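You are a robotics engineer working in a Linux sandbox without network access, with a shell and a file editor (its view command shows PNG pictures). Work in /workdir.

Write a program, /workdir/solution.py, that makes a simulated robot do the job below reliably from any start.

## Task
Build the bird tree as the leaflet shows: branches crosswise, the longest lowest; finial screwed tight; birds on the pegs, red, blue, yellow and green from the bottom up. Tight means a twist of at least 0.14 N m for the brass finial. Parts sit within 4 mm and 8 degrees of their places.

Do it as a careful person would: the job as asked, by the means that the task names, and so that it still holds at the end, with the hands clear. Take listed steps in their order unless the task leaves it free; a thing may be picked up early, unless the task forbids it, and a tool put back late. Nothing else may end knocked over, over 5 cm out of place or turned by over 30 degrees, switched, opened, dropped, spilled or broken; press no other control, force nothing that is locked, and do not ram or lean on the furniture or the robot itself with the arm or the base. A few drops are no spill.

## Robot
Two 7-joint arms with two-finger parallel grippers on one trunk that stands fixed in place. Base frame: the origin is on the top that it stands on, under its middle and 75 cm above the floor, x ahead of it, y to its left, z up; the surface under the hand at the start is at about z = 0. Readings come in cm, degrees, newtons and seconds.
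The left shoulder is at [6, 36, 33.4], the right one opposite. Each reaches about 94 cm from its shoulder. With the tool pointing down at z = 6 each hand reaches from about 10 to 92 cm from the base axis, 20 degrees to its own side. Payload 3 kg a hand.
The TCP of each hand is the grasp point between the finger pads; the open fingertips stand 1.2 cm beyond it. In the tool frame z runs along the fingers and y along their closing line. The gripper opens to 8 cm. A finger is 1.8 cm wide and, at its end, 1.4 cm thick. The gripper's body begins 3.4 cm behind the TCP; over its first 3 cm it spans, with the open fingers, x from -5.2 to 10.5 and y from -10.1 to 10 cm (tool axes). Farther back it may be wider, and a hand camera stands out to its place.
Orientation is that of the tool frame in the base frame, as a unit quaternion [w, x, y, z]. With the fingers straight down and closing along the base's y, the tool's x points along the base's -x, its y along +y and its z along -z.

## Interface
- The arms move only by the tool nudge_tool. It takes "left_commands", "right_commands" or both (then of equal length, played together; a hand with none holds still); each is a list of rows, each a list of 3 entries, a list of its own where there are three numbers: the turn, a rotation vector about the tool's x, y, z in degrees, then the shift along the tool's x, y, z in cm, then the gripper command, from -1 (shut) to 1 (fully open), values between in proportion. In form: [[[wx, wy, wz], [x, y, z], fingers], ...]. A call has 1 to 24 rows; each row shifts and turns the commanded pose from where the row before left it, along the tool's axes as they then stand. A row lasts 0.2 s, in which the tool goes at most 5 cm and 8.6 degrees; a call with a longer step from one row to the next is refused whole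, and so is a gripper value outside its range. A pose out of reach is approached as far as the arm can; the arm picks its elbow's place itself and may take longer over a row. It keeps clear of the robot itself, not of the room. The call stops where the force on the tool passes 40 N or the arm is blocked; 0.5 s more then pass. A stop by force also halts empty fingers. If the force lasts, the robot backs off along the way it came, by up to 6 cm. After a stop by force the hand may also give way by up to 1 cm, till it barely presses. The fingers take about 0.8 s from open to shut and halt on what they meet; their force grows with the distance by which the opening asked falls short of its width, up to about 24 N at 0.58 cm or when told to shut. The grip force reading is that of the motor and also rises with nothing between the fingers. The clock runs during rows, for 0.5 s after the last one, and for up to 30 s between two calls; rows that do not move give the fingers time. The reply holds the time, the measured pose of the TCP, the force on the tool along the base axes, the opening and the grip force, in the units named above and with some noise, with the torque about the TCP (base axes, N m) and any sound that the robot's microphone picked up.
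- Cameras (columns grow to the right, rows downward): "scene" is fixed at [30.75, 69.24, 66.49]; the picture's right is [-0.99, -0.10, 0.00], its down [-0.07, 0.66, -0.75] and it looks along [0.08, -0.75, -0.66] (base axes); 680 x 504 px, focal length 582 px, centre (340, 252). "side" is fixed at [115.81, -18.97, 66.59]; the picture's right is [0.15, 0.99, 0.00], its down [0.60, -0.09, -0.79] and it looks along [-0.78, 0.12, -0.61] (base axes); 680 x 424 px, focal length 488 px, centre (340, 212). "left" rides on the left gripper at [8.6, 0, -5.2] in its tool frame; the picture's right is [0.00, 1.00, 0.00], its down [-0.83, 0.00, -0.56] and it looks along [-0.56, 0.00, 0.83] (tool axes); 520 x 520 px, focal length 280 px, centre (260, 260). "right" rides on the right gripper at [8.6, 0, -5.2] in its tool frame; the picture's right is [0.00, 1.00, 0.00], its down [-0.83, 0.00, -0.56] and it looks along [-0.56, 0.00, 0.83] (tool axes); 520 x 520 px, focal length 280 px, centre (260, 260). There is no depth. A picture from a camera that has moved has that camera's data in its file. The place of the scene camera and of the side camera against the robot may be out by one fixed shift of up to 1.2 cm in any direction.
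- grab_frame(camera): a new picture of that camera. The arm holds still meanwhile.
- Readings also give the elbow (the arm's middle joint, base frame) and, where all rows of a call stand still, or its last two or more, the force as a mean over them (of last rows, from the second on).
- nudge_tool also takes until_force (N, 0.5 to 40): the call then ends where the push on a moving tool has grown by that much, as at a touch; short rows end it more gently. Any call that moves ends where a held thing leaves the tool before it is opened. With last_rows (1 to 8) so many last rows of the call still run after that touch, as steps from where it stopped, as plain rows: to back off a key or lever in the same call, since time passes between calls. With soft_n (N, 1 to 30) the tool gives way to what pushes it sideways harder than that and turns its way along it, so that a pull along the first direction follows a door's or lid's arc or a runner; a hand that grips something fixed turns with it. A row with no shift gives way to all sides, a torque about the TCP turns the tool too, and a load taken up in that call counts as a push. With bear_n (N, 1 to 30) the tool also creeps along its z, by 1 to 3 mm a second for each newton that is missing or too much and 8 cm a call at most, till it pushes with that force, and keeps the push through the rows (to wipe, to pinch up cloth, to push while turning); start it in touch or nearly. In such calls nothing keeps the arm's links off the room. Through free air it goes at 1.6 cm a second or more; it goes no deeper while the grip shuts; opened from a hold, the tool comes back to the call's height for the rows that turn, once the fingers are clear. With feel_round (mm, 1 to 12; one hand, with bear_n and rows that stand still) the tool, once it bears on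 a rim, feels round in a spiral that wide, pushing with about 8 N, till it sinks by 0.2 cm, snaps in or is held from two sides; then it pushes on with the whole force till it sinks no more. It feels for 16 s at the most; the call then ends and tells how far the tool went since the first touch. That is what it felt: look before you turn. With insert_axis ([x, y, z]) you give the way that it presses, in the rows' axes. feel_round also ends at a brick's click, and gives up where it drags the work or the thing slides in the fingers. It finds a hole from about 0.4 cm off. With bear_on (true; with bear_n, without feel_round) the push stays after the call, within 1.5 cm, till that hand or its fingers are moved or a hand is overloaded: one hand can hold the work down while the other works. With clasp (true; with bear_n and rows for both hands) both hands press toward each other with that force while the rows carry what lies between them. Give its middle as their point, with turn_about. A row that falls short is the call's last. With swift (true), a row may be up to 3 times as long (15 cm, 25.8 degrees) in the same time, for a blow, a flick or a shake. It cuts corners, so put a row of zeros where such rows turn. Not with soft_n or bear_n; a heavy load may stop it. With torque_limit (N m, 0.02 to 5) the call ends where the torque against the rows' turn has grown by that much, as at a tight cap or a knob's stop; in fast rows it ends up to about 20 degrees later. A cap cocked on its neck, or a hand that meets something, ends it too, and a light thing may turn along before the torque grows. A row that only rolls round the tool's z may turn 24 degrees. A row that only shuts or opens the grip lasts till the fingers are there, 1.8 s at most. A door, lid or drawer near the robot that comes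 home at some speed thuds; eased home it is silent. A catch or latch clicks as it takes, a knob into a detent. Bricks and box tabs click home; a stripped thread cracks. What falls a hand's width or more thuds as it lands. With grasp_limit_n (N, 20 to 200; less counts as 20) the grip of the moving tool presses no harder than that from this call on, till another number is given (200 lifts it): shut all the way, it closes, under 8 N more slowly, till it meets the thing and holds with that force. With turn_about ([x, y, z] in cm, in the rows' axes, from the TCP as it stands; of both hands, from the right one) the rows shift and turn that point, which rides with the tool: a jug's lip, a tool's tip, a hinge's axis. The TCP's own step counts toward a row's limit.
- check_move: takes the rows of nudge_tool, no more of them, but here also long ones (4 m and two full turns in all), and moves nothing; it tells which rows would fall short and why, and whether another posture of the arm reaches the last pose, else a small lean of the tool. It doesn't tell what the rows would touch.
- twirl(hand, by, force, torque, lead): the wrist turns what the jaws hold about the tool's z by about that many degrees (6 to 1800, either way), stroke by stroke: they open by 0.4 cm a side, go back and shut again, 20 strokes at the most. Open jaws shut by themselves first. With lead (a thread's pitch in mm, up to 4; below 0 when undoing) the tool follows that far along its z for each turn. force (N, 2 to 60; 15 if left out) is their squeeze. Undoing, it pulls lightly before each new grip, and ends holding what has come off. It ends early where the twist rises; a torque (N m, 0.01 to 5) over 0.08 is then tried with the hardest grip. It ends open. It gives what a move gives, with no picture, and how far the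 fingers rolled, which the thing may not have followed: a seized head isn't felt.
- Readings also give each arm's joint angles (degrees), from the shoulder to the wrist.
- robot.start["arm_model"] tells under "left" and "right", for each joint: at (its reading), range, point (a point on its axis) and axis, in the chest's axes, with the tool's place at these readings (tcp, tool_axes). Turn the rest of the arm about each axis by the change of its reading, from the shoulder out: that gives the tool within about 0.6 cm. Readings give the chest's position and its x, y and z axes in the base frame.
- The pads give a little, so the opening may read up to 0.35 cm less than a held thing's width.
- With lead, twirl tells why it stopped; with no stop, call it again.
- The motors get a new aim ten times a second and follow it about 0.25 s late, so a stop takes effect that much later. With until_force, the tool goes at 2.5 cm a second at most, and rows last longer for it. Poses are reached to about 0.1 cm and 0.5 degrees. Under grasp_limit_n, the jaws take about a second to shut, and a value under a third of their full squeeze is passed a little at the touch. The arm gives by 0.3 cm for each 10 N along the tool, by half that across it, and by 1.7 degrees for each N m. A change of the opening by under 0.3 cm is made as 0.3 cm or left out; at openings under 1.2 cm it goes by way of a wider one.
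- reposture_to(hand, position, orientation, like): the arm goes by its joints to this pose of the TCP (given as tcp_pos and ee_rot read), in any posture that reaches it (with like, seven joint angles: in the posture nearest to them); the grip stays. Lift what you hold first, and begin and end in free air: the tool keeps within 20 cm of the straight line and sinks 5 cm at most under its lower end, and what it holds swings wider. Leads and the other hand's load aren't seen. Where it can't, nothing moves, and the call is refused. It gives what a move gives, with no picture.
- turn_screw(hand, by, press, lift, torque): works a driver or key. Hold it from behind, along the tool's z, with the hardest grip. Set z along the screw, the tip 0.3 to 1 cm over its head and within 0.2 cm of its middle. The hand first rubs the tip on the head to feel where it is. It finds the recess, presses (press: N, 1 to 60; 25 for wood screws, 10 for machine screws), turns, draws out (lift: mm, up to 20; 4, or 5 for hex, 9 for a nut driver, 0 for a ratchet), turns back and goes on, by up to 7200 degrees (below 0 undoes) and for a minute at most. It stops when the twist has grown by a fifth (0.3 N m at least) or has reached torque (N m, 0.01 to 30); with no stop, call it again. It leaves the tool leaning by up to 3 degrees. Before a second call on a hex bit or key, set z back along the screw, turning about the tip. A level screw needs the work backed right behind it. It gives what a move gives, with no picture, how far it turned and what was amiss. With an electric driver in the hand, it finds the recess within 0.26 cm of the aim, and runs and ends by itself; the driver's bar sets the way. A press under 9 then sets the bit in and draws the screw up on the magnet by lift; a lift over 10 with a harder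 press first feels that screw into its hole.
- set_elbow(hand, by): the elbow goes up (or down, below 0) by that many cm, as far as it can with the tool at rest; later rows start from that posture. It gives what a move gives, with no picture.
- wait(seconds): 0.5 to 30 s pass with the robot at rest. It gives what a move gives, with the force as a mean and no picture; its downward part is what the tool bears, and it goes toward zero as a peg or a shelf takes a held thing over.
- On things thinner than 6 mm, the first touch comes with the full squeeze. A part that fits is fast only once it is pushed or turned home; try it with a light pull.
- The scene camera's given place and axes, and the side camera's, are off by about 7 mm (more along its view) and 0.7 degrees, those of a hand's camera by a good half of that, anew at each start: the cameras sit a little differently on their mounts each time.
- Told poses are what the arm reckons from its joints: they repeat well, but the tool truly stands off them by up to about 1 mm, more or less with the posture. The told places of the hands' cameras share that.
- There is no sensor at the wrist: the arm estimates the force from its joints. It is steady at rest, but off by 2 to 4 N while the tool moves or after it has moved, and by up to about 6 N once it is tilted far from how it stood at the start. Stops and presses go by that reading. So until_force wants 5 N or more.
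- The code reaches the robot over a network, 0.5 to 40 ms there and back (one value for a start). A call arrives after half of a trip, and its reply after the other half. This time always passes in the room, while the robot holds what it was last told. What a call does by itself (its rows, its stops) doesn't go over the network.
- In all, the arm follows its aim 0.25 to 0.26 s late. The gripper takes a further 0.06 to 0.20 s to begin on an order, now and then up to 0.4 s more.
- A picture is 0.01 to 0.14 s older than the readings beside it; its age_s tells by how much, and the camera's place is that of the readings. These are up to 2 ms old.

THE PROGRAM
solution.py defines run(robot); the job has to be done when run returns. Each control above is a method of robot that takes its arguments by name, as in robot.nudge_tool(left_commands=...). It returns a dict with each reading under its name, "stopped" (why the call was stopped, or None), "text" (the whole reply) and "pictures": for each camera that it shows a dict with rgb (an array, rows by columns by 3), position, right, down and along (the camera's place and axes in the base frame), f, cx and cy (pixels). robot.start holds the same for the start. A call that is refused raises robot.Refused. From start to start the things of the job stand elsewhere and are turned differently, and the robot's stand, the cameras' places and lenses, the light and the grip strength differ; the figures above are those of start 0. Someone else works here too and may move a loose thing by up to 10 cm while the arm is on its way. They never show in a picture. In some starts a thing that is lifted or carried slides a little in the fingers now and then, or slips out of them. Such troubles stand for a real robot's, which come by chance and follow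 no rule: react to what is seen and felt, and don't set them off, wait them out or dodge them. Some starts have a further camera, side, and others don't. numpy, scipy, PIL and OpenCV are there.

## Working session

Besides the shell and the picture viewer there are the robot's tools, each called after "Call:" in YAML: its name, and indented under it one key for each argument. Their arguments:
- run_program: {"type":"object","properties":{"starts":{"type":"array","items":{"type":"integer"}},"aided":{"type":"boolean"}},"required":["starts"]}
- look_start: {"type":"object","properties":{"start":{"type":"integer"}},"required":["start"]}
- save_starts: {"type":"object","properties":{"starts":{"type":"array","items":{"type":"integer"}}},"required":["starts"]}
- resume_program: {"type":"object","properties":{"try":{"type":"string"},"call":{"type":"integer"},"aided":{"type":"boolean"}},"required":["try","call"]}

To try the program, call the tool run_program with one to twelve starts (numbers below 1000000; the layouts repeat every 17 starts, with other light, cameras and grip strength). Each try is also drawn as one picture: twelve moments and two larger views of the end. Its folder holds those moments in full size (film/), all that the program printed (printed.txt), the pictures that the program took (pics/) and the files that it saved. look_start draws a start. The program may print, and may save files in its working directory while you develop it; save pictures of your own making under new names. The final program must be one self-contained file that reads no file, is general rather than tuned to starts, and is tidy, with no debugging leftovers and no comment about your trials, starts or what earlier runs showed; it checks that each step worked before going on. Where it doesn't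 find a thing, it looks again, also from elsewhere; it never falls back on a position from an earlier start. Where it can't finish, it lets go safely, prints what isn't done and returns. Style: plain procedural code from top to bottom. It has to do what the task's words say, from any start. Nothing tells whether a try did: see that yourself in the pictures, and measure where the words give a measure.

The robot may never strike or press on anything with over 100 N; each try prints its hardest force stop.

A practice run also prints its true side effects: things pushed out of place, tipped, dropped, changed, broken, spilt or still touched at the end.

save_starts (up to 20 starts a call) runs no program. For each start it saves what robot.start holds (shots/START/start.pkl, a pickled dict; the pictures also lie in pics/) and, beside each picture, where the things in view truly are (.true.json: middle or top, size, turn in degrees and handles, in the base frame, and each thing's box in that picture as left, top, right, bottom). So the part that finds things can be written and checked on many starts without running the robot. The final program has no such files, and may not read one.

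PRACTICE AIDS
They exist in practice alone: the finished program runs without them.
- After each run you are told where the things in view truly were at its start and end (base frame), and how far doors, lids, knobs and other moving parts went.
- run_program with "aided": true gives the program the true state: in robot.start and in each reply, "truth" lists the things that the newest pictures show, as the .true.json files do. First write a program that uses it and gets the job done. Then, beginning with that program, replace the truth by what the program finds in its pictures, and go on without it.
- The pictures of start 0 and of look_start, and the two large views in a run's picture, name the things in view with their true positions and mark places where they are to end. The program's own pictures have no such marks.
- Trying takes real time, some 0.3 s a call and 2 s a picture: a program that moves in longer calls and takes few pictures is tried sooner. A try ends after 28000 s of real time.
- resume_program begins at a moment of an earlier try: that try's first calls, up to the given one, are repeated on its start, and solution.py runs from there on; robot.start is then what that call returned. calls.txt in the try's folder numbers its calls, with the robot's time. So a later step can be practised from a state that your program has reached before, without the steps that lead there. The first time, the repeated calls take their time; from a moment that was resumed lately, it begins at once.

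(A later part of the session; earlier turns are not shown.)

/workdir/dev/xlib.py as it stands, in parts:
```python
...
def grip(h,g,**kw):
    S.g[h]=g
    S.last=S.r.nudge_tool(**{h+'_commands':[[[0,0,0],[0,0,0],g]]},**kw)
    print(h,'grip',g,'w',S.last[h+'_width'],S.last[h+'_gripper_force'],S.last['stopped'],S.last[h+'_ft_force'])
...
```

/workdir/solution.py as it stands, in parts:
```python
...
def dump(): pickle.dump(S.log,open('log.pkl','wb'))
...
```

View /workdir/dev/o.png

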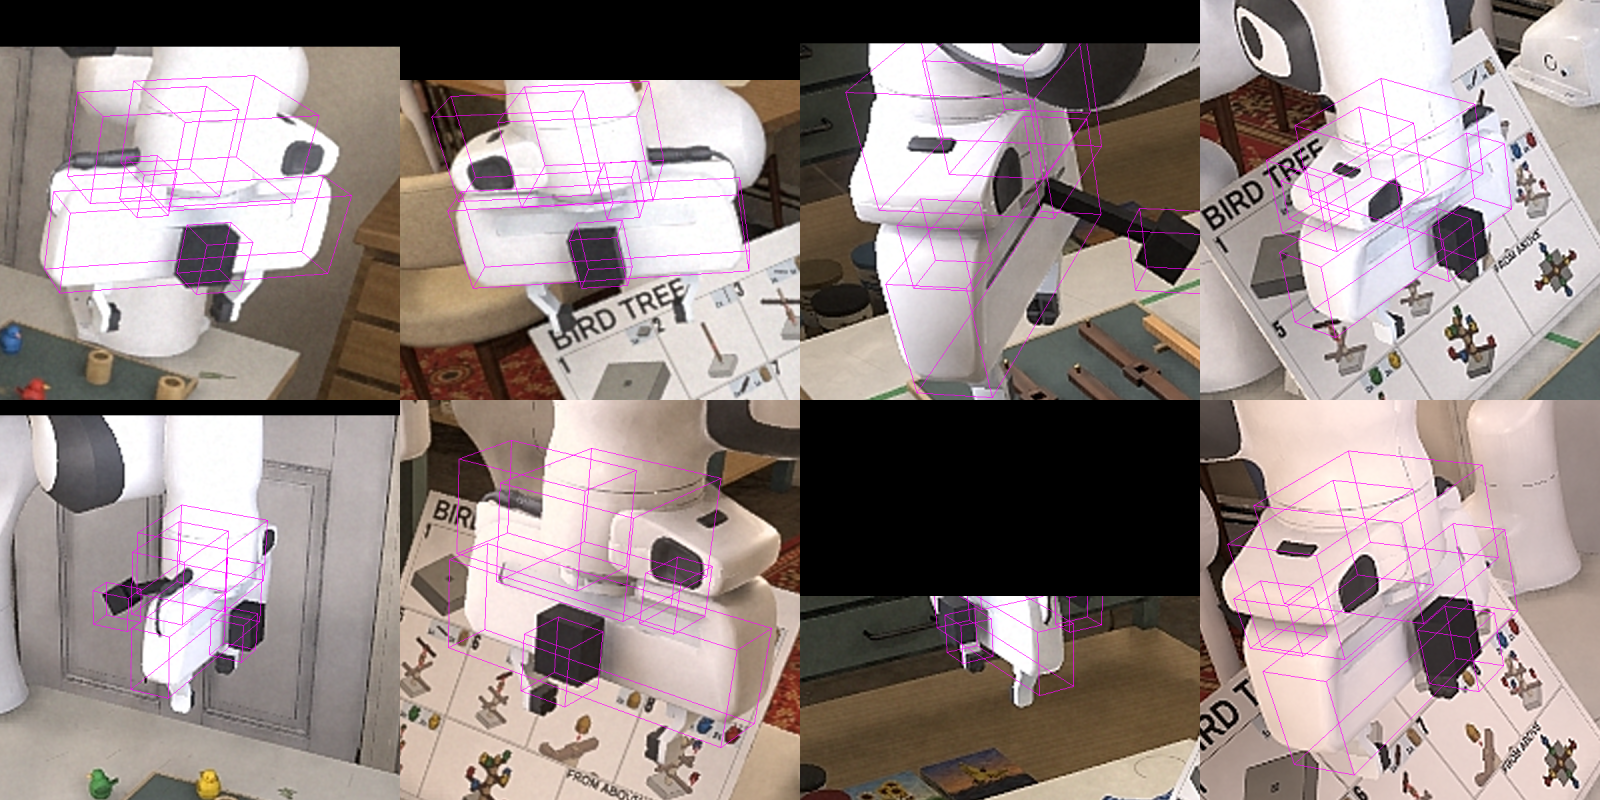

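```bash
mkdir -p /workdir/src && cd /workdir && cat > src/a_base.py <<'E'
"""Builds the bird tree: stem, spacers and branches, finial, birds.

Lengths are in cm and angles in degrees. A pose is a 4 x 4 matrix in the base frame.
Each part is found by fitting its shape to the hand cameras' pictures, carried along
paths checked against a model of the table, and looked at again once it is in place.
"""
from itertools import product
from types import SimpleNamespace

import cv2
import numpy as np
from numpy.linalg import inv, norm
from scipy import ndimage
from scipy.spatial.transform import Rotation

HANDS = ("left", "right")
job = SimpleNamespace()


class Setback(Exception):
    """A step did not work as planned; the caller looks again and retries."""


# ---------------------------------------------------------------- geometry

def shift(x=0.0, y=0.0, z=0.0):
    pose = np.eye(4)
    pose[:3, 3] = x, y, z
    return pose


def spin(vector):
    """The pose that turns by a rotation vector."""
    pose = np.eye(4)
    pose[:3, :3] = Rotation.from_rotvec(vector, degrees=True).as_matrix()
    return pose


def turn(axis, angle):
    return spin([angle * (axis == name) for name in "xyz"])


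def apply(pose, points):
    return points @ np.swapaxes(pose[..., :3, :3], -1, -2) + pose[..., None, :3, 3]


def moved(pose, offset):
    return shift(*offset) @ pose


def rotation_between(a, b):
    """The rotation vector from pose a to pose b, in a's axes."""
    relative = np.swapaxes(a[..., :3, :3], -1, -2) @ b[..., :3, :3]
    return Rotation.from_matrix(relative).as_rotvec(degrees=True)


def heading_of(vector):
    return np.degrees(np.arctan2(vector[1], vector[0]))


def lean_of(pose):
    return np.degrees(np.arccos(np.clip(pose[..., 2, 2], -1, 1)))


def pointing(heading, tilt=0.0):
    """The tool's turn when its camera looks toward a heading; a positive tilt lowers the camera."""
    return turn("z", heading) @ turn("y", 180 - tilt)


def block(low, high, frame=np.eye(4), rounding=0.0):
    """An obstacle: a box between two corners in a frame, with rounded edges."""
    low, high = np.array(low, float), np.array(high, float)
    return frame @ shift(*(low + high) / 2), (high - low) / 2 - rounding, rounding


def ball(centre, radius):
    return shift(*centre), np.zeros(3), radius


def skin(box, spacing):
    """Points spread over the faces of a box."""
    frame, half = box[0], box[1] + box[2]
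    ticks = [np.linspace(-h, h, int(np.ceil(2 * h / spacing)) + 1) for h in half]
    points = np.array(list(product(*ticks)))
    return apply(frame, points[(np.abs(points) > half - 1e-6).any(1)])


def gaps(points, boxes):
    """The distance of each point to the nearest of some boxes, below zero inside one."""
    points = points.astype(np.float32)
    nearest = np.full(points.shape[:-1], 50, np.float32)
    for frame, half, rounding in boxes:
        frame = inv(frame).astype(np.float32)
        beyond = np.abs(points @ frame[:3, :3].T + frame[:3, 3]) - half.astype(np.float32)
        x, y, z = np.moveaxis(beyond, -1, 0)
        outside = np.sqrt(np.maximum(x, 0) ** 2 + np.maximum(y, 0) ** 2 + np.maximum(z, 0) ** 2)
        inside = np.minimum(np.maximum(np.maximum(x, y), z), 0)
        nearest = np.minimum(nearest, outside + inside - rounding)
    return nearest


E
cat > src/c_arm.py <<'E'
# ---------------------------------------------------------------- the robot's body

CAMERA_MOUNT = shift(8.6, 0, -5.2) @ turn("y", -34.15) @ turn("z", 90)
EASY_POSTURE = np.array([0, 10, 0, 110, 0, 65, -45.0])
POSTURE_WEIGHTS = np.array([0.2, 0.2, 1.0, 0.1, 0.4, 0.2, 0.1])
ARM_RADII = np.array([7.5, 7.5, 8.5, 7, 7, 4.5, 4.5, 6.5, 6, 6, 5.5, 5.5])


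def tool_pose(hand):
    w, x, y, z = job.now[hand + "_ee_rot"]
    return shift(*job.now[hand + "_tcp_pos"]) @ spin(Rotation.from_quat([x, y, z, w]).as_rotvec(degrees=True))


def posture(hand):
    return np.array(job.now[hand + "_joint angles"], float)


def finger_boxes(opening):
    near = opening / 2
    return [block((-0.9, near, -1.2), (0.9, near + 1.4, 1.2), turn("z", side)) for side in (0, 180)] + \
           [block((-1.05, near + 0.4, -3.6), (1.05, near + 2.7, -1.2), turn("z", side)) for side in (0, 180)]


def hand_boxes(hand):
    """The gripper's body with its camera and the wrist's last link, in the tool frame."""
    return [block((-2.0, -10.2, -11.5), (2.0, 10.2, -3.4)),
            block((-5.2, -1.7, -8.2), (-2.0, 1.7, -4.4)),
            block((-1.4, -1.4, -2.8), (1.4, 1.4, 0.1), CAMERA_MOUNT),
            block((0, -0.6, -0.6), (6.5, 0.6, 0.6), shift(2, 0, -9.7) @ turn("y", -26)),
            block((-3.2, -3.5, -10.5), (3.2, 3.5, -8.5)),
            block((-4.4, -4.4, -16), (4.4, 10, -10.4), turn("z", 0 if hand == "left" else 180))]


def hand_points(hand, opening):
    return np.vstack([skin(box, 0.6) for box in finger_boxes(opening)] + [job.hand_skin[hand]])


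def arm_axes(hand, postures):
    """Points on the joint axes, their directions and the tool's pose, for many postures."""
    model = job.robot.start["arm_model"][hand]
    frame = np.tile(job.chest, (len(postures), 1, 1))
    points, axes = [], []
    for point, axis, change in zip(np.array(model["point"]), np.array(model["axis"]), (postures - model["at"]).T):
        points.append(frame[:, :3, :3] @ point + frame[:, :3, 3])
        axes.append(frame[:, :3, :3] @ axis)
        step = np.tile(np.eye(4), (len(postures), 1, 1))
        step[:, :3, :3] = Rotation.from_rotvec(np.outer(change, axis), degrees=True).as_matrix()
        step[:, :3, 3] = point - step[:, :3, :3] @ point
        frame = frame @ step
    tool = shift(*model["tcp"])
    tool[:3, :3] = np.transpose(model["tool_axes"])
    return np.stack(points, 1), np.stack(axes, 1), frame @ tool


def arm_balls(hand, postures):
    """Centres of the balls that cover an arm from the upper arm to the wrist, and the tool's pose."""
    points, axes, tool = arm_axes(hand, postures)
    shoulder, upper, elbow, wrist = points[:, 0], points[:, 2], points[:, 3], points[:, 4]
    back = axes[:, 4] * np.sign(((elbow - wrist) * axes[:, 4]).sum(1, keepdims=True))
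    strut, behind = wrist + 7.5 * axes[:, 5], tool[:, :3, 3] - 19.5 * tool[:, :3, 2]
    centres = [(shoulder + upper) / 2, upper, elbow, wrist + 32 * back, wrist + 23 * back, strut + 16 * back,
               strut + 8 * back, strut, wrist, (wrist + behind) / 2, behind, behind - 5 * tool[:, :3, 2]]
    return np.stack(centres, 1), tool


def solve_arm(hand, goals, postures, relax=False):
    """Postures that reach the goals, from given ones on, and whether each does so with room to spare."""
    low, high = np.transpose(job.robot.start["arm_model"][hand]["range"])
    postures = np.array(postures, float)
    rounds = 45 if relax else 14
    for count in range(rounds):
        points, axes, tool = arm_axes(hand, postures)
        twist = np.radians(np.einsum("nij,nj->ni", tool[:, :3, :3], rotation_between(tool, goals)))
        error = np.hstack([(goals[:, :3, 3] - tool[:, :3, 3]) / 30, twist])
        jacobian = np.concatenate([np.cross(axes, tool[:, None, :3, 3] - points) / 30, axes], 2)
        undo = jacobian @ inv(np.swapaxes(jacobian, 1, 2) @ jacobian + 0.003 * np.eye(6))
        step = np.degrees(np.einsum("nij,nj->ni", undo, error))
        if relax and count < rounds - 10:
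            pull = 0.3 * POSTURE_WEIGHTS * (EASY_POSTURE - postures)
            pull += np.maximum(low + 28 - postures, 0) - np.maximum(postures - high + 28, 0)
            step += pull - np.einsum("nij,nkj,nk->ni", undo, jacobian, pull)
        postures += step * np.minimum(1, 25 / (np.abs(step).max(1, keepdims=True) + 1e-9))
        if relax:
            postures[:, 6] = (postures[:, 6] - EASY_POSTURE[6] + 180) % 360 - 180 + EASY_POSTURE[6]
        postures[:, :6] = np.clip(postures[:, :6], low[:6], high[:6])
    agile = np.linalg.svd(jacobian, compute_uv=False)[:, -1] > 0.12
    inside = ((postures > low + 5) & (postures < high - 5)).all(1)
    return postures, (norm(error, axis=1) < 0.004) & agile & inside


def best_postures(hand, goals):
    """For each goal an easy, free posture near the present one, and its cost (infinite if there is none)."""
    now = posture(hand)
    seeds = np.array([now, EASY_POSTURE, EASY_POSTURE + (0, 0, 0, 0, 80, 0, 0), EASY_POSTURE - (0, 0, 0, 0, 80, 0, 0)])
    postures, good = solve_arm(hand, np.repeat(goals, len(seeds), 0), np.tile(seeds, (len(goals), 1)), relax=True)
    good &= arm_gap(hand, postures) > 1.5
    cost = np.sqrt(((postures - EASY_POSTURE) ** 2) @ POSTURE_WEIGHTS) / 60 + np.abs(postures - now).max(1) / 200
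    cost = np.where(good, cost, np.inf).reshape(len(goals), -1)
    return postures.reshape(len(goals), -1, 7)[np.arange(len(goals)), cost.argmin(1)], cost.min(1)


# ---------------------------------------------------------------- what is in the way

def obstacles(hand, without=()):
    """All that a hand must keep clear of: the furniture, the parts and the other arm."""
    other = HANDS[hand == "left"]
    centres, tool = arm_balls(other, posture(other)[None])
    boxes = [ball(centre, radius + 1) for centre, radius in zip(centres[0], ARM_RADII)]
    boxes += [(tool[0] @ frame, half, 1.0) for frame, half, _ in hand_boxes(other) + finger_boxes(8)]
    boxes += job.fixed + job.unseen + job.leaflet
    for part in job.parts:
        if part.pose is not None and part.hand is None and all(part is not left_out for left_out in without):
            boxes += part_boxes(part, part.pose)
    return boxes


def least_gap(poses, points, boxes):
    """For each pose, the least distance from the points that ride on it to the boxes."""
    centre = points.mean(0)
    reach = norm(points - centre, axis=1).max() + 4
    centres = apply(poses, centre[None])[:, 0]
    least = np.full(len(poses), 4.0)
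    for box in boxes:
        near = np.flatnonzero((gaps(centres, [box]) < reach) & (least > -0.5))
        for some in np.array_split(near, len(near) // 200 + 1):
            least[some] = np.minimum(least[some], gaps(apply(poses[some], points), [box]).min(1))
    return least


def arm_gap(hand, postures):
    return (gaps(arm_balls(hand, postures)[0], obstacles(hand)) - ARM_RADII).min(1)


def carried_points(hand):
    """The hand as it is, with what it holds, as points in the tool frame."""
    points = [hand_points(hand, job.now[hand + "_width"])]
    for part in job.parts:
        if part.hand == hand:
            points += [skin(box, 0.8) for box in part_boxes(part, part.in_hand)]
    return np.vstack(points)


# ---------------------------------------------------------------- moving

def call(control, **arguments):
    reply = getattr(job.robot, control)(**arguments)
    job.now = {**job.now, **reply}
    return reply


def slide(hand, goal, pace=4.0, **options):
    """Moves the tool straight to a pose, by at most pace cm a row; tells why it stopped early, if so."""
    tool = job.aim[hand]
    way, twist = goal[:3, 3] - tool[:3, 3], rotation_between(tool, goal)
    count = int(max(1, np.ceil(norm(way) / pace), np.ceil(norm(twist) / 7)))
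    rows = []
    for _ in range(count):
        rows.append([(twist / count).tolist(), (way @ tool[:3, :3] / count).tolist(), job.grip[hand]])
        tool = tool @ spin(twist / count)
    for first in range(0, count, 24):
        stopped = call("nudge_tool", **{hand + "_commands": rows[first:first + 24]}, **options)["stopped"]
        if stopped:
            job.aim[hand] = tool_pose(hand)
            return stopped
    job.aim[hand] = goal
    return None


def set_opening(hand, opening):
    job.grip[hand] = float(np.clip(opening / 4 - 1, -1, 1))
    call("nudge_tool", **{hand + "_commands": [[[0, 0, 0], [0, 0, 0], job.grip[hand]]]})
    return job.now[hand + "_width"]


def leg_is_free(hand, start, end, points, boxes):
    """Whether the straight way between two postures is free; it may begin and end close to things."""
    tools = arm_axes(hand, np.linspace(start, end, 9))[2]
    length = norm(np.diff(apply(tools, points[::40]), axis=0), axis=2).max(1).sum()
    count = int(length / 1.5) + 3
    centres, tools = arm_balls(hand, np.linspace(start, end, count))
    line = np.linspace(tools[0, :3, 3], tools[-1, :3, 3], count)
    if norm(tools[:, :3, 3] - line, axis=1).max() > 17 or tools[:, 2, 3].min() < line[:, 2].min() - 3.5:
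        return False
    gap = np.minimum(least_gap(tools, points, boxes), (gaps(centres, boxes) - ARM_RADII).min(1))
    gone = np.linspace(0, length, count)
    wanted = np.minimum(gap[0] - 0.15 + 0.12 * gone, gap[-1] - 0.15 + 0.12 * gone[::-1])
    return (gap >= np.minimum(wanted, 1.8)).all()


def detours(hand, start):
    """Postures above and behind a given one, through which a way may lead."""
    tool = arm_axes(hand, start[None])[2][0]
    home = job.chest[:3, 3] + job.robot.start["arm_model"][hand]["point"][0] - tool[:3, 3]
    home *= (1, 1, 0) / norm(home[:2])
    offsets = [(0, 0, rise) - back * tool[:3, 2] + inward * home
               for rise, back, inward in [(5, 0, 0), (0, 7, 0), (11, 0, 0), (8, 8, 0), (18, 0, 0), (18, 0, 10),
                                          (26, 0, 5), (34, 0, 12), (22, 0, -10)]]
    postures, good = solve_arm(hand, np.array([moved(tool, offset) for offset in offsets]), [start] * len(offsets))
    return [start] + list(postures[good])


def find_way(hand, start, end):
    """The shortest free chain of postures between two, or None."""
    points, boxes = carried_points(hand), obstacles(hand)
    leaving, arriving = detours(hand, start), detours(hand, end)
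    stops = np.array(leaving + arriving + [job.rest[hand], (leaving[-1] + arriving[-1]) / 2])
    last, extra = len(leaving), len(stops) - 2
    chains = [(0, a, *middle, last + b, last) for a, b, middle in
              product(range(len(leaving)), range(len(arriving)), [(), (extra,), (extra + 1,)])]
    chains = [list(dict.fromkeys(chain)) for chain in chains]
    chains.sort(key=lambda chain: np.abs(np.diff(stops[chain], axis=0)).max(1).sum() + 10 * len(chain))
    free = {}
    for chain in chains:
        legs = list(zip(chain, chain[1:]))
        if all(free.get(leg, True) for leg in legs):
            for leg in legs:
                if leg not in free:
                    free[leg] = leg_is_free(hand, *stops[list(leg)], points, boxes)
                if not free[leg]:
                    break
            else:
                return stops[chain[1:]]
    return None


def travel(hand, goal, end):
    """Takes the arm through free air to a pose, which it reaches in a given posture."""
    way = find_way(hand, posture(hand), end)
    if way is None:
        raise Setback("no free way for the %s arm" % hand)
    for stop, pose in zip(way, list(arm_axes(hand, way)[2][:-1]) + [goal]):
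        x, y, z, w = Rotation.from_matrix(pose[:3, :3]).as_quat()
        try:
            stopped = call("reposture_to", hand=hand, position=pose[:3, 3].tolist(), orientation=[w, x, y, z],
                           like=stop.tolist())["stopped"]
        except job.robot.Refused as refusal:
            raise Setback("a move was refused: %s" % refusal)
        job.aim[hand] = tool_pose(hand) if stopped else pose
        if stopped:
            raise Setback(stopped)


def rest_pose(hand):
    return shift(34, 40 if hand == "left" else -40, 46) @ pointing(0)


def park(hand):
    if np.abs(posture(hand) - job.rest[hand]).max() > 8:
        travel(hand, rest_pose(hand), job.rest[hand])


def wake_up(robot):
    vars(job).clear()
    job.robot, job.now = robot, dict(robot.start)
    job.chest = shift(*robot.start["chest position"])
    job.chest[:3, :3] = np.transpose(robot.start["chest axes"])
    job.aim = {hand: tool_pose(hand) for hand in HANDS}
    job.grip = {hand: job.now[hand + "_width"] / 4 - 1 for hand in HANDS}
    job.lens = {hand: np.eye(4) for hand in HANDS}
    job.hand_skin = {hand: np.vstack([skin(box, 1.6 if k == 5 else 1.0) for k, box in enumerate(hand_boxes(hand))])
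                     for hand in HANDS}
    job.rest = {hand: solve_arm(hand, rest_pose(hand)[None], [EASY_POSTURE], relax=True)[0][0] for hand in HANDS}
    job.fixed = [block((-200, -200, -50), (200, 200, 0)), block((-4, -4, -5), (4, 4, 120), rounding=3),
                 block((-8, -8, -5), (8, 8, 12), rounding=5)]
    job.fixed += [block((-4, side - 9, -9), (15, side + 9, 40), rounding=8) for side in (-36, 36)]
    job.parts, job.leaflet, job.unseen = [], [], []


E
cat > dev/fake.py <<'E'
import pickle,sys,importlib.util,subprocess,numpy as np
class Refused(Exception): pass
class Fake:
    Refused=Refused
    def __init__(s,i): s.start=pickle.load(open(f'/workdir/shots/{i}/start.pkl','rb'))
def load(*names):
    import glob,types
    fs=sorted(glob.glob('/workdir/src/*.py')) if not names else [glob.glob(f'/workdir/src/{n}*.py')[0] for n in names]
    m=types.ModuleType('sol')
    for f in fs: exec(compile(open(f).read(),f,'exec'),m.__dict__)
    return m
E
cat > dev/t.py <<'E'
import sys,time;sys.path.insert(0,'/workdir/dev')
from fake import *
np.set_printoptions(precision=2,suppress=True,linewidth=150)
m=load('a','c');m.wake_up(Fake(1))
print(m.job.rest,{h:len(v) for h,v in m.job.hand_skin.items()},len(m.hand_points('left',4)))
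print(m.CAMERA_MOUNT, m.pointing(0))
for h in m.HANDS:
    print(m.arm_balls(h,m.job.rest[h][None]),m.arm_gap(h,m.job.rest[h][None]))
    t=time.time()
    G=np.array([m.shift(52,-17,12)@m.pointing(a,t) for a in range(0,360,30) for t in (-90,-60,-30,0,30,60)])
    q,c=m.best_postures(h,G);print(c.reshape(12,-1),time.time()-t)
    t=time.time();print(m.find_way(h,m.posture(h),m.job.rest[h]),time.time()-t)
E
python dev/t.py
```

```text
{'left': array([ -8.8 , -50.61,   0.43, 142.67,   0.33,  87.93,  -8.55]), 'right': array([ -8.78, -50.61,   0.43, 142.65,   0.34,  87.95,  -8.52])} {'left': 1226, 'right': 1226} 1590
[[ 0.   -0.83 -0.56  8.6 ]
 [ 1.    0.    0.    0.  ]
 [ 0.   -0.56  0.83 -5.2 ]
 [ 0.    0.    0.    1.  ]] [[-1.  0.  0.  0.]
 [ 0.  1.  0.  0.]
 [-0.  0. -1.  0.]
 [ 0.  0.  0.  1.]]
(array([[[ -6.07,  34.12,  43.43],
        [-18.14,  32.25,  53.46],
        [-12.95,  32.99,  59.83],
        [ -6.33,  33.95,  67.85],
        [  2.57,  35.28,  67.53],
        [  8.37,  43.74,  67.27],
        [ 16.28,  44.92,  66.99],
        [ 24.19,  46.11,  66.7 ],
        [ 25.3 ,  38.7 ,  66.7 ],
        [ 29.65,  39.35,  66.1 ],
        [ 34.  ,  40.  ,  65.5 ],
        [ 34.  ,  40.  ,  70.5 ]]]), array([[[-1., -0.,  0., 34.],
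        [-0.,  1.,  0., 40.],
        [-0., -0., -1., 46.],
        [ 0.,  0.,  0.,  1.]]])) [-0.24]
[[inf inf inf inf inf inf]
 [inf inf inf inf inf inf]
 [inf inf inf inf inf inf]
 [inf inf inf inf inf inf]
 [inf inf inf inf inf inf]
 [inf inf inf inf inf inf]
 [inf inf inf inf inf inf]
 [inf inf inf inf inf inf]
 [inf inf inf inf inf inf]
 [inf inf inf inf inf inf]
 [inf inf inf inf inf inf]
 [inf inf inf inf inf inf]] 0.08485293388366699
None 0.07509827613830566
(array([[[ -6.07, -34.14,  43.43],
        [-18.14, -32.28,  53.46],
        [-12.95, -33.02,  59.83],
        [ -6.33, -33.97,  67.85],
        [  2.56, -35.3 ,  67.53],
        [ 10.59, -28.92,  67.28],
        [ 18.5 , -30.1 ,  66.99],
        [ 26.4 , -31.28,  66.7 ],
        [ 25.29, -38.7 ,  66.7 ],
        [ 29.65, -39.35,  66.1 ],
        [ 34.  , -40.  ,  65.5 ],
        [ 34.  , -40.  ,  70.5 ]]]), array([[[ -1.,   0.,  -0.,  34.],
        [ -0.,   1.,   0., -40.],
        [ -0.,  -0.,  -1.,  46.],
        [  0.,   0.,   0.,   1.]]])) [-0.24]
[[inf inf inf inf inf inf]
 [inf inf inf inf inf inf]
 [inf inf inf inf inf inf]
 [inf inf inf inf inf inf]
 [inf inf inf inf inf inf]
 [inf inf inf inf inf inf]
 [inf inf inf inf inf inf]
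 [inf inf inf inf inf inf]
 [inf inf inf inf inf inf]
 [inf inf inf inf inf inf]
 [inf inf inf inf inf inf]
 [inf inf inf inf inf inf]] 0.08414435386657715
None 0.0744626522064209
```

```bash
cd /workdir && python - <<'E'
s=open('src/c_arm.py').read()
s=s.replace("ARM_RADII = np.array([7.5, 7.5, 8.5,","ARM_RADII = np.array([7.5, 8.5,")
s=s.replace("    shoulder, upper, elbow, wrist = points[:, 0], points[:, 2], points[:, 3], points[:, 4]\n","    upper, elbow, wrist = points[:, 2], points[:, 3], points[:, 4]\n")
s=s.replace("""[(shoulder + upper) / 2, upper, elbow, wrist + 32 * back, wrist + 23 * back, strut + 16 * back,
               strut + 8 * back, strut, wrist,""","""[upper, elbow, wrist + 32 * back, wrist + 23 * back, strut + 16 * back, strut + 8 * back,
               strut, wrist,""")
s=s.replace('shift(34, 40 if hand == "left" else -40, 46)','shift(38, 42 if hand == "left" else -42, 44)')
s=s.replace("""    job.fixed += [block((-4, side - 9, -9), (15, side + 9, 40), rounding=8) for side in (-36, 36)]
""","""    for side in (-36, 36):
        job.fixed += [block((-10, side - 9, -9), (14, side + 9, 30), rounding=8), ball((6, side, 33), 12)]
""")
open('src/c_arm.py','w').write(s)
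E
python dev/t.py | tail -32
```

```text
 [ inf  inf  inf 0.97 1.29 1.71]
 [ inf  inf  inf 0.81 1.19 1.78]
 [ inf  inf  inf 0.7  0.91 2.73]
 [ inf  inf  inf 0.71 1.14 2.98]] 0.08282971382141113
[[-10.31 -42.83  -0.23 141.3   -0.16  81.53 -10.47]] 0.015430212020874023
(array([[[-15.14, -32.17,  56.58],
        [ -9.2 , -33.29,  62.18],
        [ -1.79, -34.68,  69.4 ],
        [  6.97, -36.29,  68.08],
        [ 15.14, -30.17,  67.05],
        [ 22.92, -31.6 ,  65.88],
        [ 30.7 , -33.03,  64.7 ],
        [ 29.34, -40.41,  64.7 ],
        [ 33.67, -41.2 ,  64.1 ],
        [ 38.  , -42.  ,  63.5 ],
        [ 38.  , -42.  ,  68.5 ]]]), array([[[ -1.,   0.,  -0.,  38.],
        [ -0.,   1.,   0., -42.],
        [ -0.,  -0.,  -1.,  44.],
        [  0.,   0.,   0.,   1.]]])) [12.4]
[[1.38  inf  inf 0.68  inf 2.64]
 [ inf  inf  inf 0.57 1.07  inf]
 [ inf  inf  inf 0.51 1.58 2.16]
 [1.14  inf  inf 0.63 1.36 1.73]
 [1.29 1.12 0.86 0.85 1.27 1.48]
 [1.71 1.61 1.22 1.11  inf 1.42]
 [2.29 2.27 1.69 1.39  inf  inf]
 [2.57  inf 1.77 1.68  inf  inf]
 [1.92 1.94 1.57  inf  inf  inf]
 [1.42 1.36 1.22 1.54  inf  inf]
 [1.15 0.96 0.95 1.23  inf  inf]
 [1.19 0.87  inf 0.95  inf  inf]] 0.08266115188598633
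[[-10.29 -42.84  -0.23 141.28  -0.16  81.56 -10.44]] 0.015192747116088867
```

```bash
cd /workdir && cat > dev/t.py <<'E'
import pickle,numpy as np,cv2,json
np.set_printoptions(precision=2,suppress=True,linewidth=170)
for i in range(17):
    s=pickle.load(open(f'shots/{i}/start.pkl','rb'))
    if i in(0,13):
        print(i,[(t['name'],t.get('middle',t.get('top'))) for t in json.load(open(f'shots/{i}/pics/000_side.true.json'))] if 0 else open(f'shots/{i}/pics/000_side.true.json').read()[:300]); continue
    out=[]
    for cam,p in s['pictures'].items():
        C=np.stack([p['right'],p['down'],p['along']],1)
        def col(X):
            d=(X-p['position'])@C; x=(d[:,:2]/d[:,2:]*p['f']+[p['cx'],p['cy']]).astype(int)
            ok=(d[:,2]>0)&(x>=0).all(1)&(x[:,0]<p['rgb'].shape[1])&(x[:,1]<p['rgb'].shape[0])
            return p['rgb'][x[ok,1],x[ok,0]].astype(float)
        b=col(np.array([[x,y,1.2] for x in np.arange(42,64,1.) for y in np.arange(-58,24,1.)]))
        t=col(np.array([[x,y,0] for x in np.arange(68,72,1.) for y in np.arange(-70,35,1.)]))
        b=np.median(b,0);t=np.median(t,0)
        out.append(f"{cam[:2]} {b.astype(int)} {np.log(b[[0,2]]/b[1])} {np.log(t[[0,2]]/t[1])}")
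    print(i,' | '.join(out))
E
python dev/t.py
```

```text
0 {"time_s": 0.0, "things": [{"name": "square tree stem", "centre": [53.5, -29.9, 2.5], "size": [1.2, 1.2, 20.0], "yaw": -32.0, "tilt": 90, "foot_top_z": [1.9, 3.1], "box": [178, 259, 264, 331]}, {"name": "wooden spacer", "centre": [48.6, 14.7, 1.4], "size": [3.0, 3.0, 3.2], "yaw": -45.0, "tilt": 90, 
1 sc [85 92 90] [-0.08 -0.02] [ 0.05 -0.05] | ri [80 88 86] [-0.1  -0.02] [ 0.04 -0.05] | le [81 90 90] [-0.11  0.  ] [ 0.03 -0.03] | si [76 79 78] [-0.04 -0.01] [ 0.08 -0.04]
2 sc [98 98 89] [ 0.  -0.1] [ 0.09 -0.1 ] | ri [102 110 105] [-0.08 -0.05] [ 0.04 -0.07] | le [ 91 102  98] [-0.11 -0.03] [ 0.02 -0.03] | si [ 94 102  93] [-0.08 -0.09] [ 0.04 -0.08]
3 sc [80 86 81] [-0.07 -0.06] [ 0.07 -0.05] | ri [114 126 118] [-0.1  -0.07] [ 0.02 -0.07] | le [107 120 116] [-0.11 -0.03] [ 0.02 -0.03] | si [104 117 116] [-0.12 -0.01] [-0.01 -0.  ]
4 sc [81 93 91] [-0.14 -0.02] [-0.01 -0.04] | ri [92 97 93] [-0.05 -0.04] [ 0.06 -0.06] | le [ 99 108 104] [-0.09 -0.04] [ 0.05 -0.05] | si [86 96 94] [-0.11 -0.02] [ 0.01 -0.04]
5 sc [77 85 77] [-0.1 -0.1] [ 0.04 -0.09] | ri [75 82 76] [-0.09 -0.08] [ 0.03 -0.1 ] | le [90 99 91] [-0.1  -0.08] [ 0.05 -0.08] | si [71 77 70] [-0.08 -0.1 ] [ 0.02 -0.09]
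6 sc [77 83 82] [-0.08 -0.01] [ 0.05 -0.02] | ri [98 98 95] [ 0.   -0.03] [ 0.03 -0.03] | le [100 107 106] [-0.07 -0.01] [ 0.07 -0.03] | si [94 98 94] [-0.04 -0.04] [ 0.06 -0.05]
7 sc [79 90 94] [-0.13  0.04] [0.01 0.04] | ri [80 88 88] [-0.1  0. ] [ 0.02 -0.03] | le [ 82  98 103] [-0.18  0.05] [-0.03  0.03] | si [87 96 98] [-0.1   0.02] [0.04 0.01]
8 sc [75 78 73] [-0.04 -0.07] [ 0.08 -0.07] | ri [78 83 81] [-0.06 -0.02] [ 0.05 -0.05] | le [82 90 86] [-0.09 -0.05] [ 0.06 -0.04] | si [77 84 82] [-0.09 -0.02] [ 0.04 -0.06]
9 sc [ 94 105 102] [-0.11 -0.02] [ 0.01 -0.09] | ri [84 86 82] [-0.02 -0.05] [ 0.   -0.06] | le [ 87 102 104] [-0.16  0.02] [-0.01  0.02] | si [74 84 85] [-0.13  0.01] [-0.02 -0.03]
10 sc [75 78 77] [-0.04 -0.01] [ 0.09 -0.07] | ri [79 90 94] [-0.13  0.04] [ 0.   -0.05] | le [80 90 93] [-0.12  0.03] [0.04 0.02] | si [76 83 82] [-0.09 -0.01] [ 0.03 -0.04]
11 sc [81 83 78] [-0.02 -0.06] [ 0.05 -0.06] | ri [74 77 71] [-0.04 -0.08] [ 0.05 -0.09] | le [76 84 80] [-0.1  -0.05] [ 0.04 -0.04] | si [80 85 82] [-0.06 -0.04] [ 0.05 -0.03]
12 sc [95 96 93] [-0.01 -0.03] [ 0.11 -0.05] | ri [ 86  97 107] [-0.12  0.1 ] [0.   0.05] | le [ 90 108 116] [-0.18  0.07] [-0.03  0.06] | si [ 85  97 101] [-0.13  0.04] [0.01 0.03]
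13 {"time_s": 0.0, "things": [{"name": "square tree stem", "centre": [53.5, -29.9, 2.5], "size": [1.2, 1.2, 20.0], "yaw": -48.0, "tilt": 90, "foot_top_z": [1.9, 3.1], "box": [208, 268, 262, 353]}, {"name": "wooden spacer", "centre": [36.8, 26.0, 1.6], "size": [3.0, 3.0, 3.2], "yaw": -114.0, "tilt": 0, 
14 sc [115 125 123] [-0.08 -0.02] [ 0.03 -0.03] | ri [90 93 86] [-0.03 -0.08] [ 0.06 -0.08] | le [-9223372036854775808 -9223372036854775808 -9223372036854775808] [nan nan] [-0.    0.01] | si [ 96 109 109] [-0.13  0.  ] [ 0.   -0.01]
15 sc [81 97 98] [-0.18  0.01] [-0.03  0.02] | ri [79 91 89] [-0.14 -0.02] [ 0.  -0.1] | le [ 91 108 111] [-0.17  0.03] [-0.02  0.02] | si [78 93 93] [-0.18  0.  ] [-0.02 -0.07]
16 sc [90 96 94] [-0.06 -0.02] [ 0.07 -0.04] | ri [80 85 81] [-0.06 -0.05] [ 0.05 -0.07] | le [ 91 104 106] [-0.13  0.02] [0.02 0.02] | si [79 88 87] [-0.1  -0.01] [ 0.04 -0.01]
numpy/_core/fromnumeric.py:3860: RuntimeWarning: Mean of empty slice.
  return _methods._mean(a, axis=axis, dtype=dtype,
numpy/_core/_methods.py:136: RuntimeWarning: invalid value encountered in divide
  ret = um.true_divide(
/workdir/dev/t.py:17: RuntimeWarning: invalid value encountered in cast
  out.append(f"{cam[:2]} {b.astype(int)} {np.log(b[[0,2]]/b[1])} {np.log(t[[0,2]]/t[1])}")
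```

```bash
cd /workdir && cat > src/d_see.py <<'E'
# ---------------------------------------------------------------- pictures

def as_view(camera, picture):
    """A picture with its camera's told pose; that of a hand's camera is corrected by job.lens."""
    told = shift(*picture["position"])
    left, _, right = np.linalg.svd(np.stack([picture["right"], picture["down"], picture["along"]], 1))
    told[:3, :3] = left @ right
    rgb = cv2.GaussianBlur(np.asarray(picture["rgb"], np.float32), (0, 0), 0.7)
    view = SimpleNamespace(camera=camera, told=told, focal=picture["f"], rgb=rgb, kinds={},
                           centre=np.array([picture["cx"], picture["cy"]]) - 0.5, free=np.ones(rgb.shape[:2], bool))
    if camera in HANDS:
        view.tool = tool_pose(camera)
        view.free = ~gripper_mask(view, job.now[camera + "_width"])
    return view


def look(camera):
    return as_view(camera, call("grab_frame", camera=camera)["pictures"][camera])


def eye_of(view):
    return view.told @ job.lens.get(view.camera, np.eye(4))


def project(view, points, eye=None):
    local = apply(inv(eye_of(view) if eye is None else eye), points)
    return local[..., :2] / np.maximum(local[..., 2:], 0.5) * view.focal + view.centre


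def pick_pixels(image, pixels, outside=0):
    """The image's values at the nearest pixels."""
    column, row = np.moveaxis(np.rint(pixels).astype(int), -1, 0)
    inside = (column >= 0) & (column < image.shape[1]) & (row >= 0) & (row < image.shape[0])
    values = image[np.where(inside, row, 0), np.where(inside, column, 0)]
    values[~inside] = outside
    return values


def paint_hull(mask, pixels):
    hull = cv2.convexHull(np.rint(np.clip(pixels, -3000, 3000) * 8).astype(np.int32))
    cv2.fillConvexPoly(mask, hull, 1, shift=3)


def gripper_mask(view, opening):
    """The pixels of a hand's picture that its own fingers and body cover."""
    mask = np.zeros(view.rgb.shape[:2], np.uint8)
    for box in finger_boxes(opening + 0.1) + [block((-2, -10, -5), (2, 10, -3.5))]:
        paint_hull(mask, project(view, apply(view.tool, skin(box, 30))))
    return cv2.dilate(mask, np.ones((7, 7), np.uint8)) > 0


def floor_grid(xs, ys, z):
    return np.stack(np.broadcast_arrays(xs[:, None], ys[None, :], z), -1).astype(float)


def board_colour(view):
    """Where a picture has the board's greyish teal, judged against the picture's own whites."""
    rgb = cv2.GaussianBlur(view.rgb, (0, 0), 1.5) + 4
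    light = rgb.mean(2)
    whites = rgb[(light > np.percentile(light, 75)) & (rgb.max(2) < 252)]
    red, green, blue = np.moveaxis(np.log(rgb / np.median(whites / whites[:, 1:2], 0)), -1, 0)
    return (red - green < -0.05) & (red - green > -0.3) & (np.abs(blue - green - 0.03) < 0.12)


def locate_board(views):
    """The rough pose of the board's middle on the table, x away from the robot, and how well it matches."""
    xs, ys = np.arange(-10.0, 110), np.arange(-90.0, 90)
    grid = floor_grid(xs, ys, BOARD_TOP)
    teal = np.any([pick_pixels(board_colour(view) & view.free, project(view, grid)) for view in views], 0)
    offsets = floor_grid(np.arange(-50.0, 51), np.arange(-50.0, 51), 0)
    best = (-np.inf, None)
    for heading in np.arange(-90, 90, 1.5):
        x, y, _ = np.moveaxis(np.abs(apply(turn("z", -heading), offsets)), -1, 0)
        face = (x < BOARD_HALF[0] - 0.6) & (y < BOARD_HALF[1] - 0.6) & (np.maximum(x, y) > BASE_HALF + 1)
        weights = np.where(face, 1.0, -1.0 * ((x < BOARD_HALF[0] + 4) & (y < BOARD_HALF[1] + 4))) / face.sum()
        match = cv2.filter2D(teal.astype(np.float32), -1, weights.astype(np.float32), borderType=cv2.BORDER_CONSTANT)
        i, j = np.unravel_index(match.argmax(), match.shape)
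        if match[i, j] > best[0]:
            away = np.cos(np.radians(heading - heading_of((xs[i], ys[j])))) > 0
            best = (match[i, j], shift(xs[i], ys[j]) @ turn("z", heading if away else heading + 180))
    return best[1], best[0]


E
cat > src/b_shapes.py <<'E'
BOARD_TOP, BOARD_HALF = 1.2, (13.25, 43.75)
BASE_TOP, BASE_HALF = 4.0, 5.5
E
cat > dev/t.py <<'E'
import sys,time;sys.path.insert(0,'/workdir/dev')
from fake import *
np.set_printoptions(precision=2,suppress=True,linewidth=150)
m=load('a','b','c','d')
for i in range(17):
    r=Fake(i);m.wake_up(r);t=time.time()
    V=[m.as_view(c,p) for c,p in r.start['pictures'].items()]
    T,s=m.locate_board(V);T2,s2=m.locate_board(V[:3])
    print(i,T[:2,3],m.heading_of(T[:,0]).round(1),s,T2[:2,3],m.heading_of(T2[:,0]).round(1),s2,round(time.time()-t,2))
from PIL import Image
o=[]
for v in V[1:3]:
    a=v.rgb.copy();a[~v.free]=a[~v.free]*.6+[100,0,100];o.append(a.astype(np.uint8))
Image.fromarray(np.hstack(o)).save('dev/o.png')
E
python dev/t.py
```

```text
0 [43. -3.] 45.0 0.831643 [44. -4.] 45.0 0.7474645 0.63
1 [ 53. -17.] 0.0 0.78414756 [ 53. -17.] 0.0 0.76919246 0.59
2 [ 51. -18.] 1.5 0.74180734 [ 52. -17.] 0.0 0.80009973 0.59
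3 [ 52. -18.] 1.5 0.795432 [ 53. -17.] 1.5 0.7512413 0.59
4 [ 53. -17.] 0.0 0.81704885 [ 53. -17.] 0.0 0.82502496 0.59
5 [ 52. -16.] 0.0 0.7996012 [ 52. -16.] 0.0 0.80209374 0.58
6 [ 52. -17.] 0.0 0.7861416 [ 52. -17.] 0.0 0.78065807 0.58
7 [ 53. -17.] 0.0 0.8210369 [ 53. -17.] 0.0 0.8215354 0.59
8 [ 52. -17.] 0.0 0.8100698 [ 52. -17.] 0.0 0.7637089 0.58
9 [ 54. -17.] 1.5 0.7428004 [ 54. -17.] 1.5 0.72095335 0.59
10 [ 52. -17.] 1.5 0.8430983 [ 53. -17.] 0.0 0.7871386 0.59
11 [ 52. -17.] 0.0 0.7323031 [ 52. -17.] 0.0 0.7328016 0.57
12 [ 53. -17.] 0.0 0.79361916 [ 53. -17.] 0.0 0.8210369 0.59
13 [43. -3.] 45.0 0.76724136 [42. -3.] 45.0 0.7281947 0.59
14 [ 52. -19.] 0.0 0.80009973 [ 52. -19.] 0.0 0.7771685 0.59
15 [ 53. -17.] 0.0 0.81056833 [ 52. -17.] 0.0 0.79361916 0.57
16 [ 53. -18.] -1.5 0.74180734 [ 54. -18.] 0.0 0.73978066 0.58
```

View /workdir/dev/o.png

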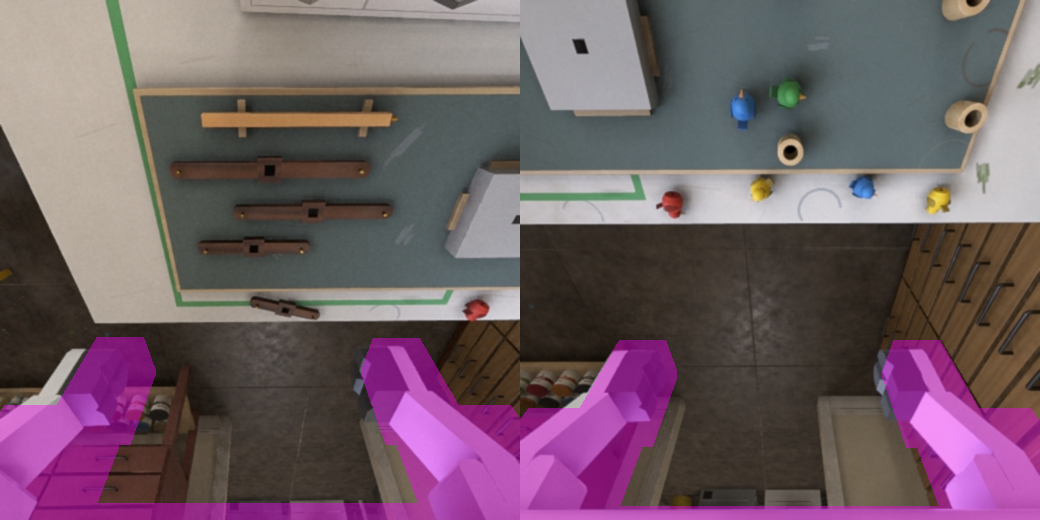

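```bash
cd /workdir && cat > src/f_survey.py <<'E'
# ---------------------------------------------------------------- looking around

def view_poses(target, distance, headings, tilts):
    """Tool poses that show a point in the clear part of the hand's picture."""
    spot = CAMERA_MOUNT[:3, 3] + distance * turn("y", -20)[:3, 2]
    return np.array([shift(*target) @ pointing(heading, tilt) @ shift(*-spot) for heading in headings for tilt in tilts])


def open_poses(hand, poses):
    """The postures for some poses and their costs, infinite where the hand has no room."""
    postures, cost = best_postures(hand, poses)
    cost[least_gap(poses, carried_points(hand), obstacles(hand)) < 2] = np.inf
    return postures, cost


def look_from(hand, poses, extra_cost=0):
    """A picture from the easiest of some poses, or None if none can be reached."""
    park(HANDS[hand == "left"])
    postures, cost = open_poses(hand, poses)
    cost += extra_cost
    for k in np.argsort(cost)[:4]:
        if np.isfinite(cost[k]):
            try:
                travel(hand, poses[k], postures[k])
                return look(hand)
            except Setback:
                continue
    return None


def views_of_base(hand):
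    """Pictures of the base with the hand turned in as many different ways as come easily."""
    poses = view_poses(job.site[:3, 3] + (0, 0, BASE_TOP), 22, range(0, 360, 30), (-55, -20, 18))
    park(HANDS[hand == "left"])
    postures, cost = open_poses(hand, poses)
    chosen = [cost.argmin()]
    for _ in range(7):
        apart = np.min([norm(rotation_between(poses[k], poses), axis=1) for k in chosen], 0)
        chosen.append((apart - 20 * cost).argmax())
    views = []
    while chosen:
        k = min(chosen, key=lambda k: np.abs(postures[k] - posture(hand)).max())
        chosen.remove(k)
        views.append(look_from(hand, poses[k:k + 1]))
    return [view for view in views if view is not None]


def handiest(point):
    """The hands in the order of how easily they get above a point."""
    return sorted(HANDS, key=lambda hand: abs(norm(point[:2] - (6, 36 if hand == "left" else -36)) - 50))


def views_of_table(spots, distance):
    """Pictures looking down on some points of the table."""
    views = []
    for spot in sorted(spots, key=lambda spot: handiest(spot)[0]):
        poses = view_poses(spot, distance, range(0, 360, 30), (-20, -32, -8))
        for hand in handiest(spot):
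            view = look_from(hand, poses, np.tile((0, 0.5, 0.5), 12))
            if view is not None:
                views.append(view)
                break
    return views


E
cat > dev/x1.py <<'E'
import pickle,time
def part_boxes(part,pose): return []
def slim(v): return {k:(x.astype(np.float16) if k=='rgb' else x) for k,x in vars(v).items() if k!='kinds'}
def run(robot):
    wake_up(robot)
    t0=time.time()
    job.site,s=locate_board([as_view(c,p) for c,p in robot.start['pictures'].items()])
    job.unseen=[block((-25,-50,-5),(25,50,5),job.site),block((-10,-37,0),(0,23,31),job.site@shift(-14.5)@turn('y',-30))]
    _call=call
    def lcall(c,**k):
        t=time.time();t1=job.now['time'];r=_call(c,**k)
        if c=='reposture_to':
            h=k['hand'];print(c,h,'dq',np.abs(posture(h)-k['like']).max().round(1),'dp',(np.array(r[h+'_tcp_pos'])-k['position']).round(2),'sim',round(r['time']-t1,1),'real',round(time.time()-t,1),r['stopped'],np.round(k['like']))
        return r
    globals()['call']=lcall
    for h in HANDS: park(h)
    D={'site':job.site}
    D['over']=[slim(look(c)) for c in robot.start['pictures']]
    for h in HANDS: D['base_'+h]=[slim(v) for v in views_of_base(h)]
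    spots=[apply(job.site,np.array([[x,y,0.]]))[0] for y in (-36,-18,0,18,36) for x in (-9,11)]
    D['table']=[slim(v) for v in views_of_table(spots,28)]
    pickle.dump(D,open('data.pkl','wb'))
    print('real',time.time()-t0,'sim',job.now['time'])
E
cat src/*.py dev/x1.py > solution.py
```

```text
(no output)
```

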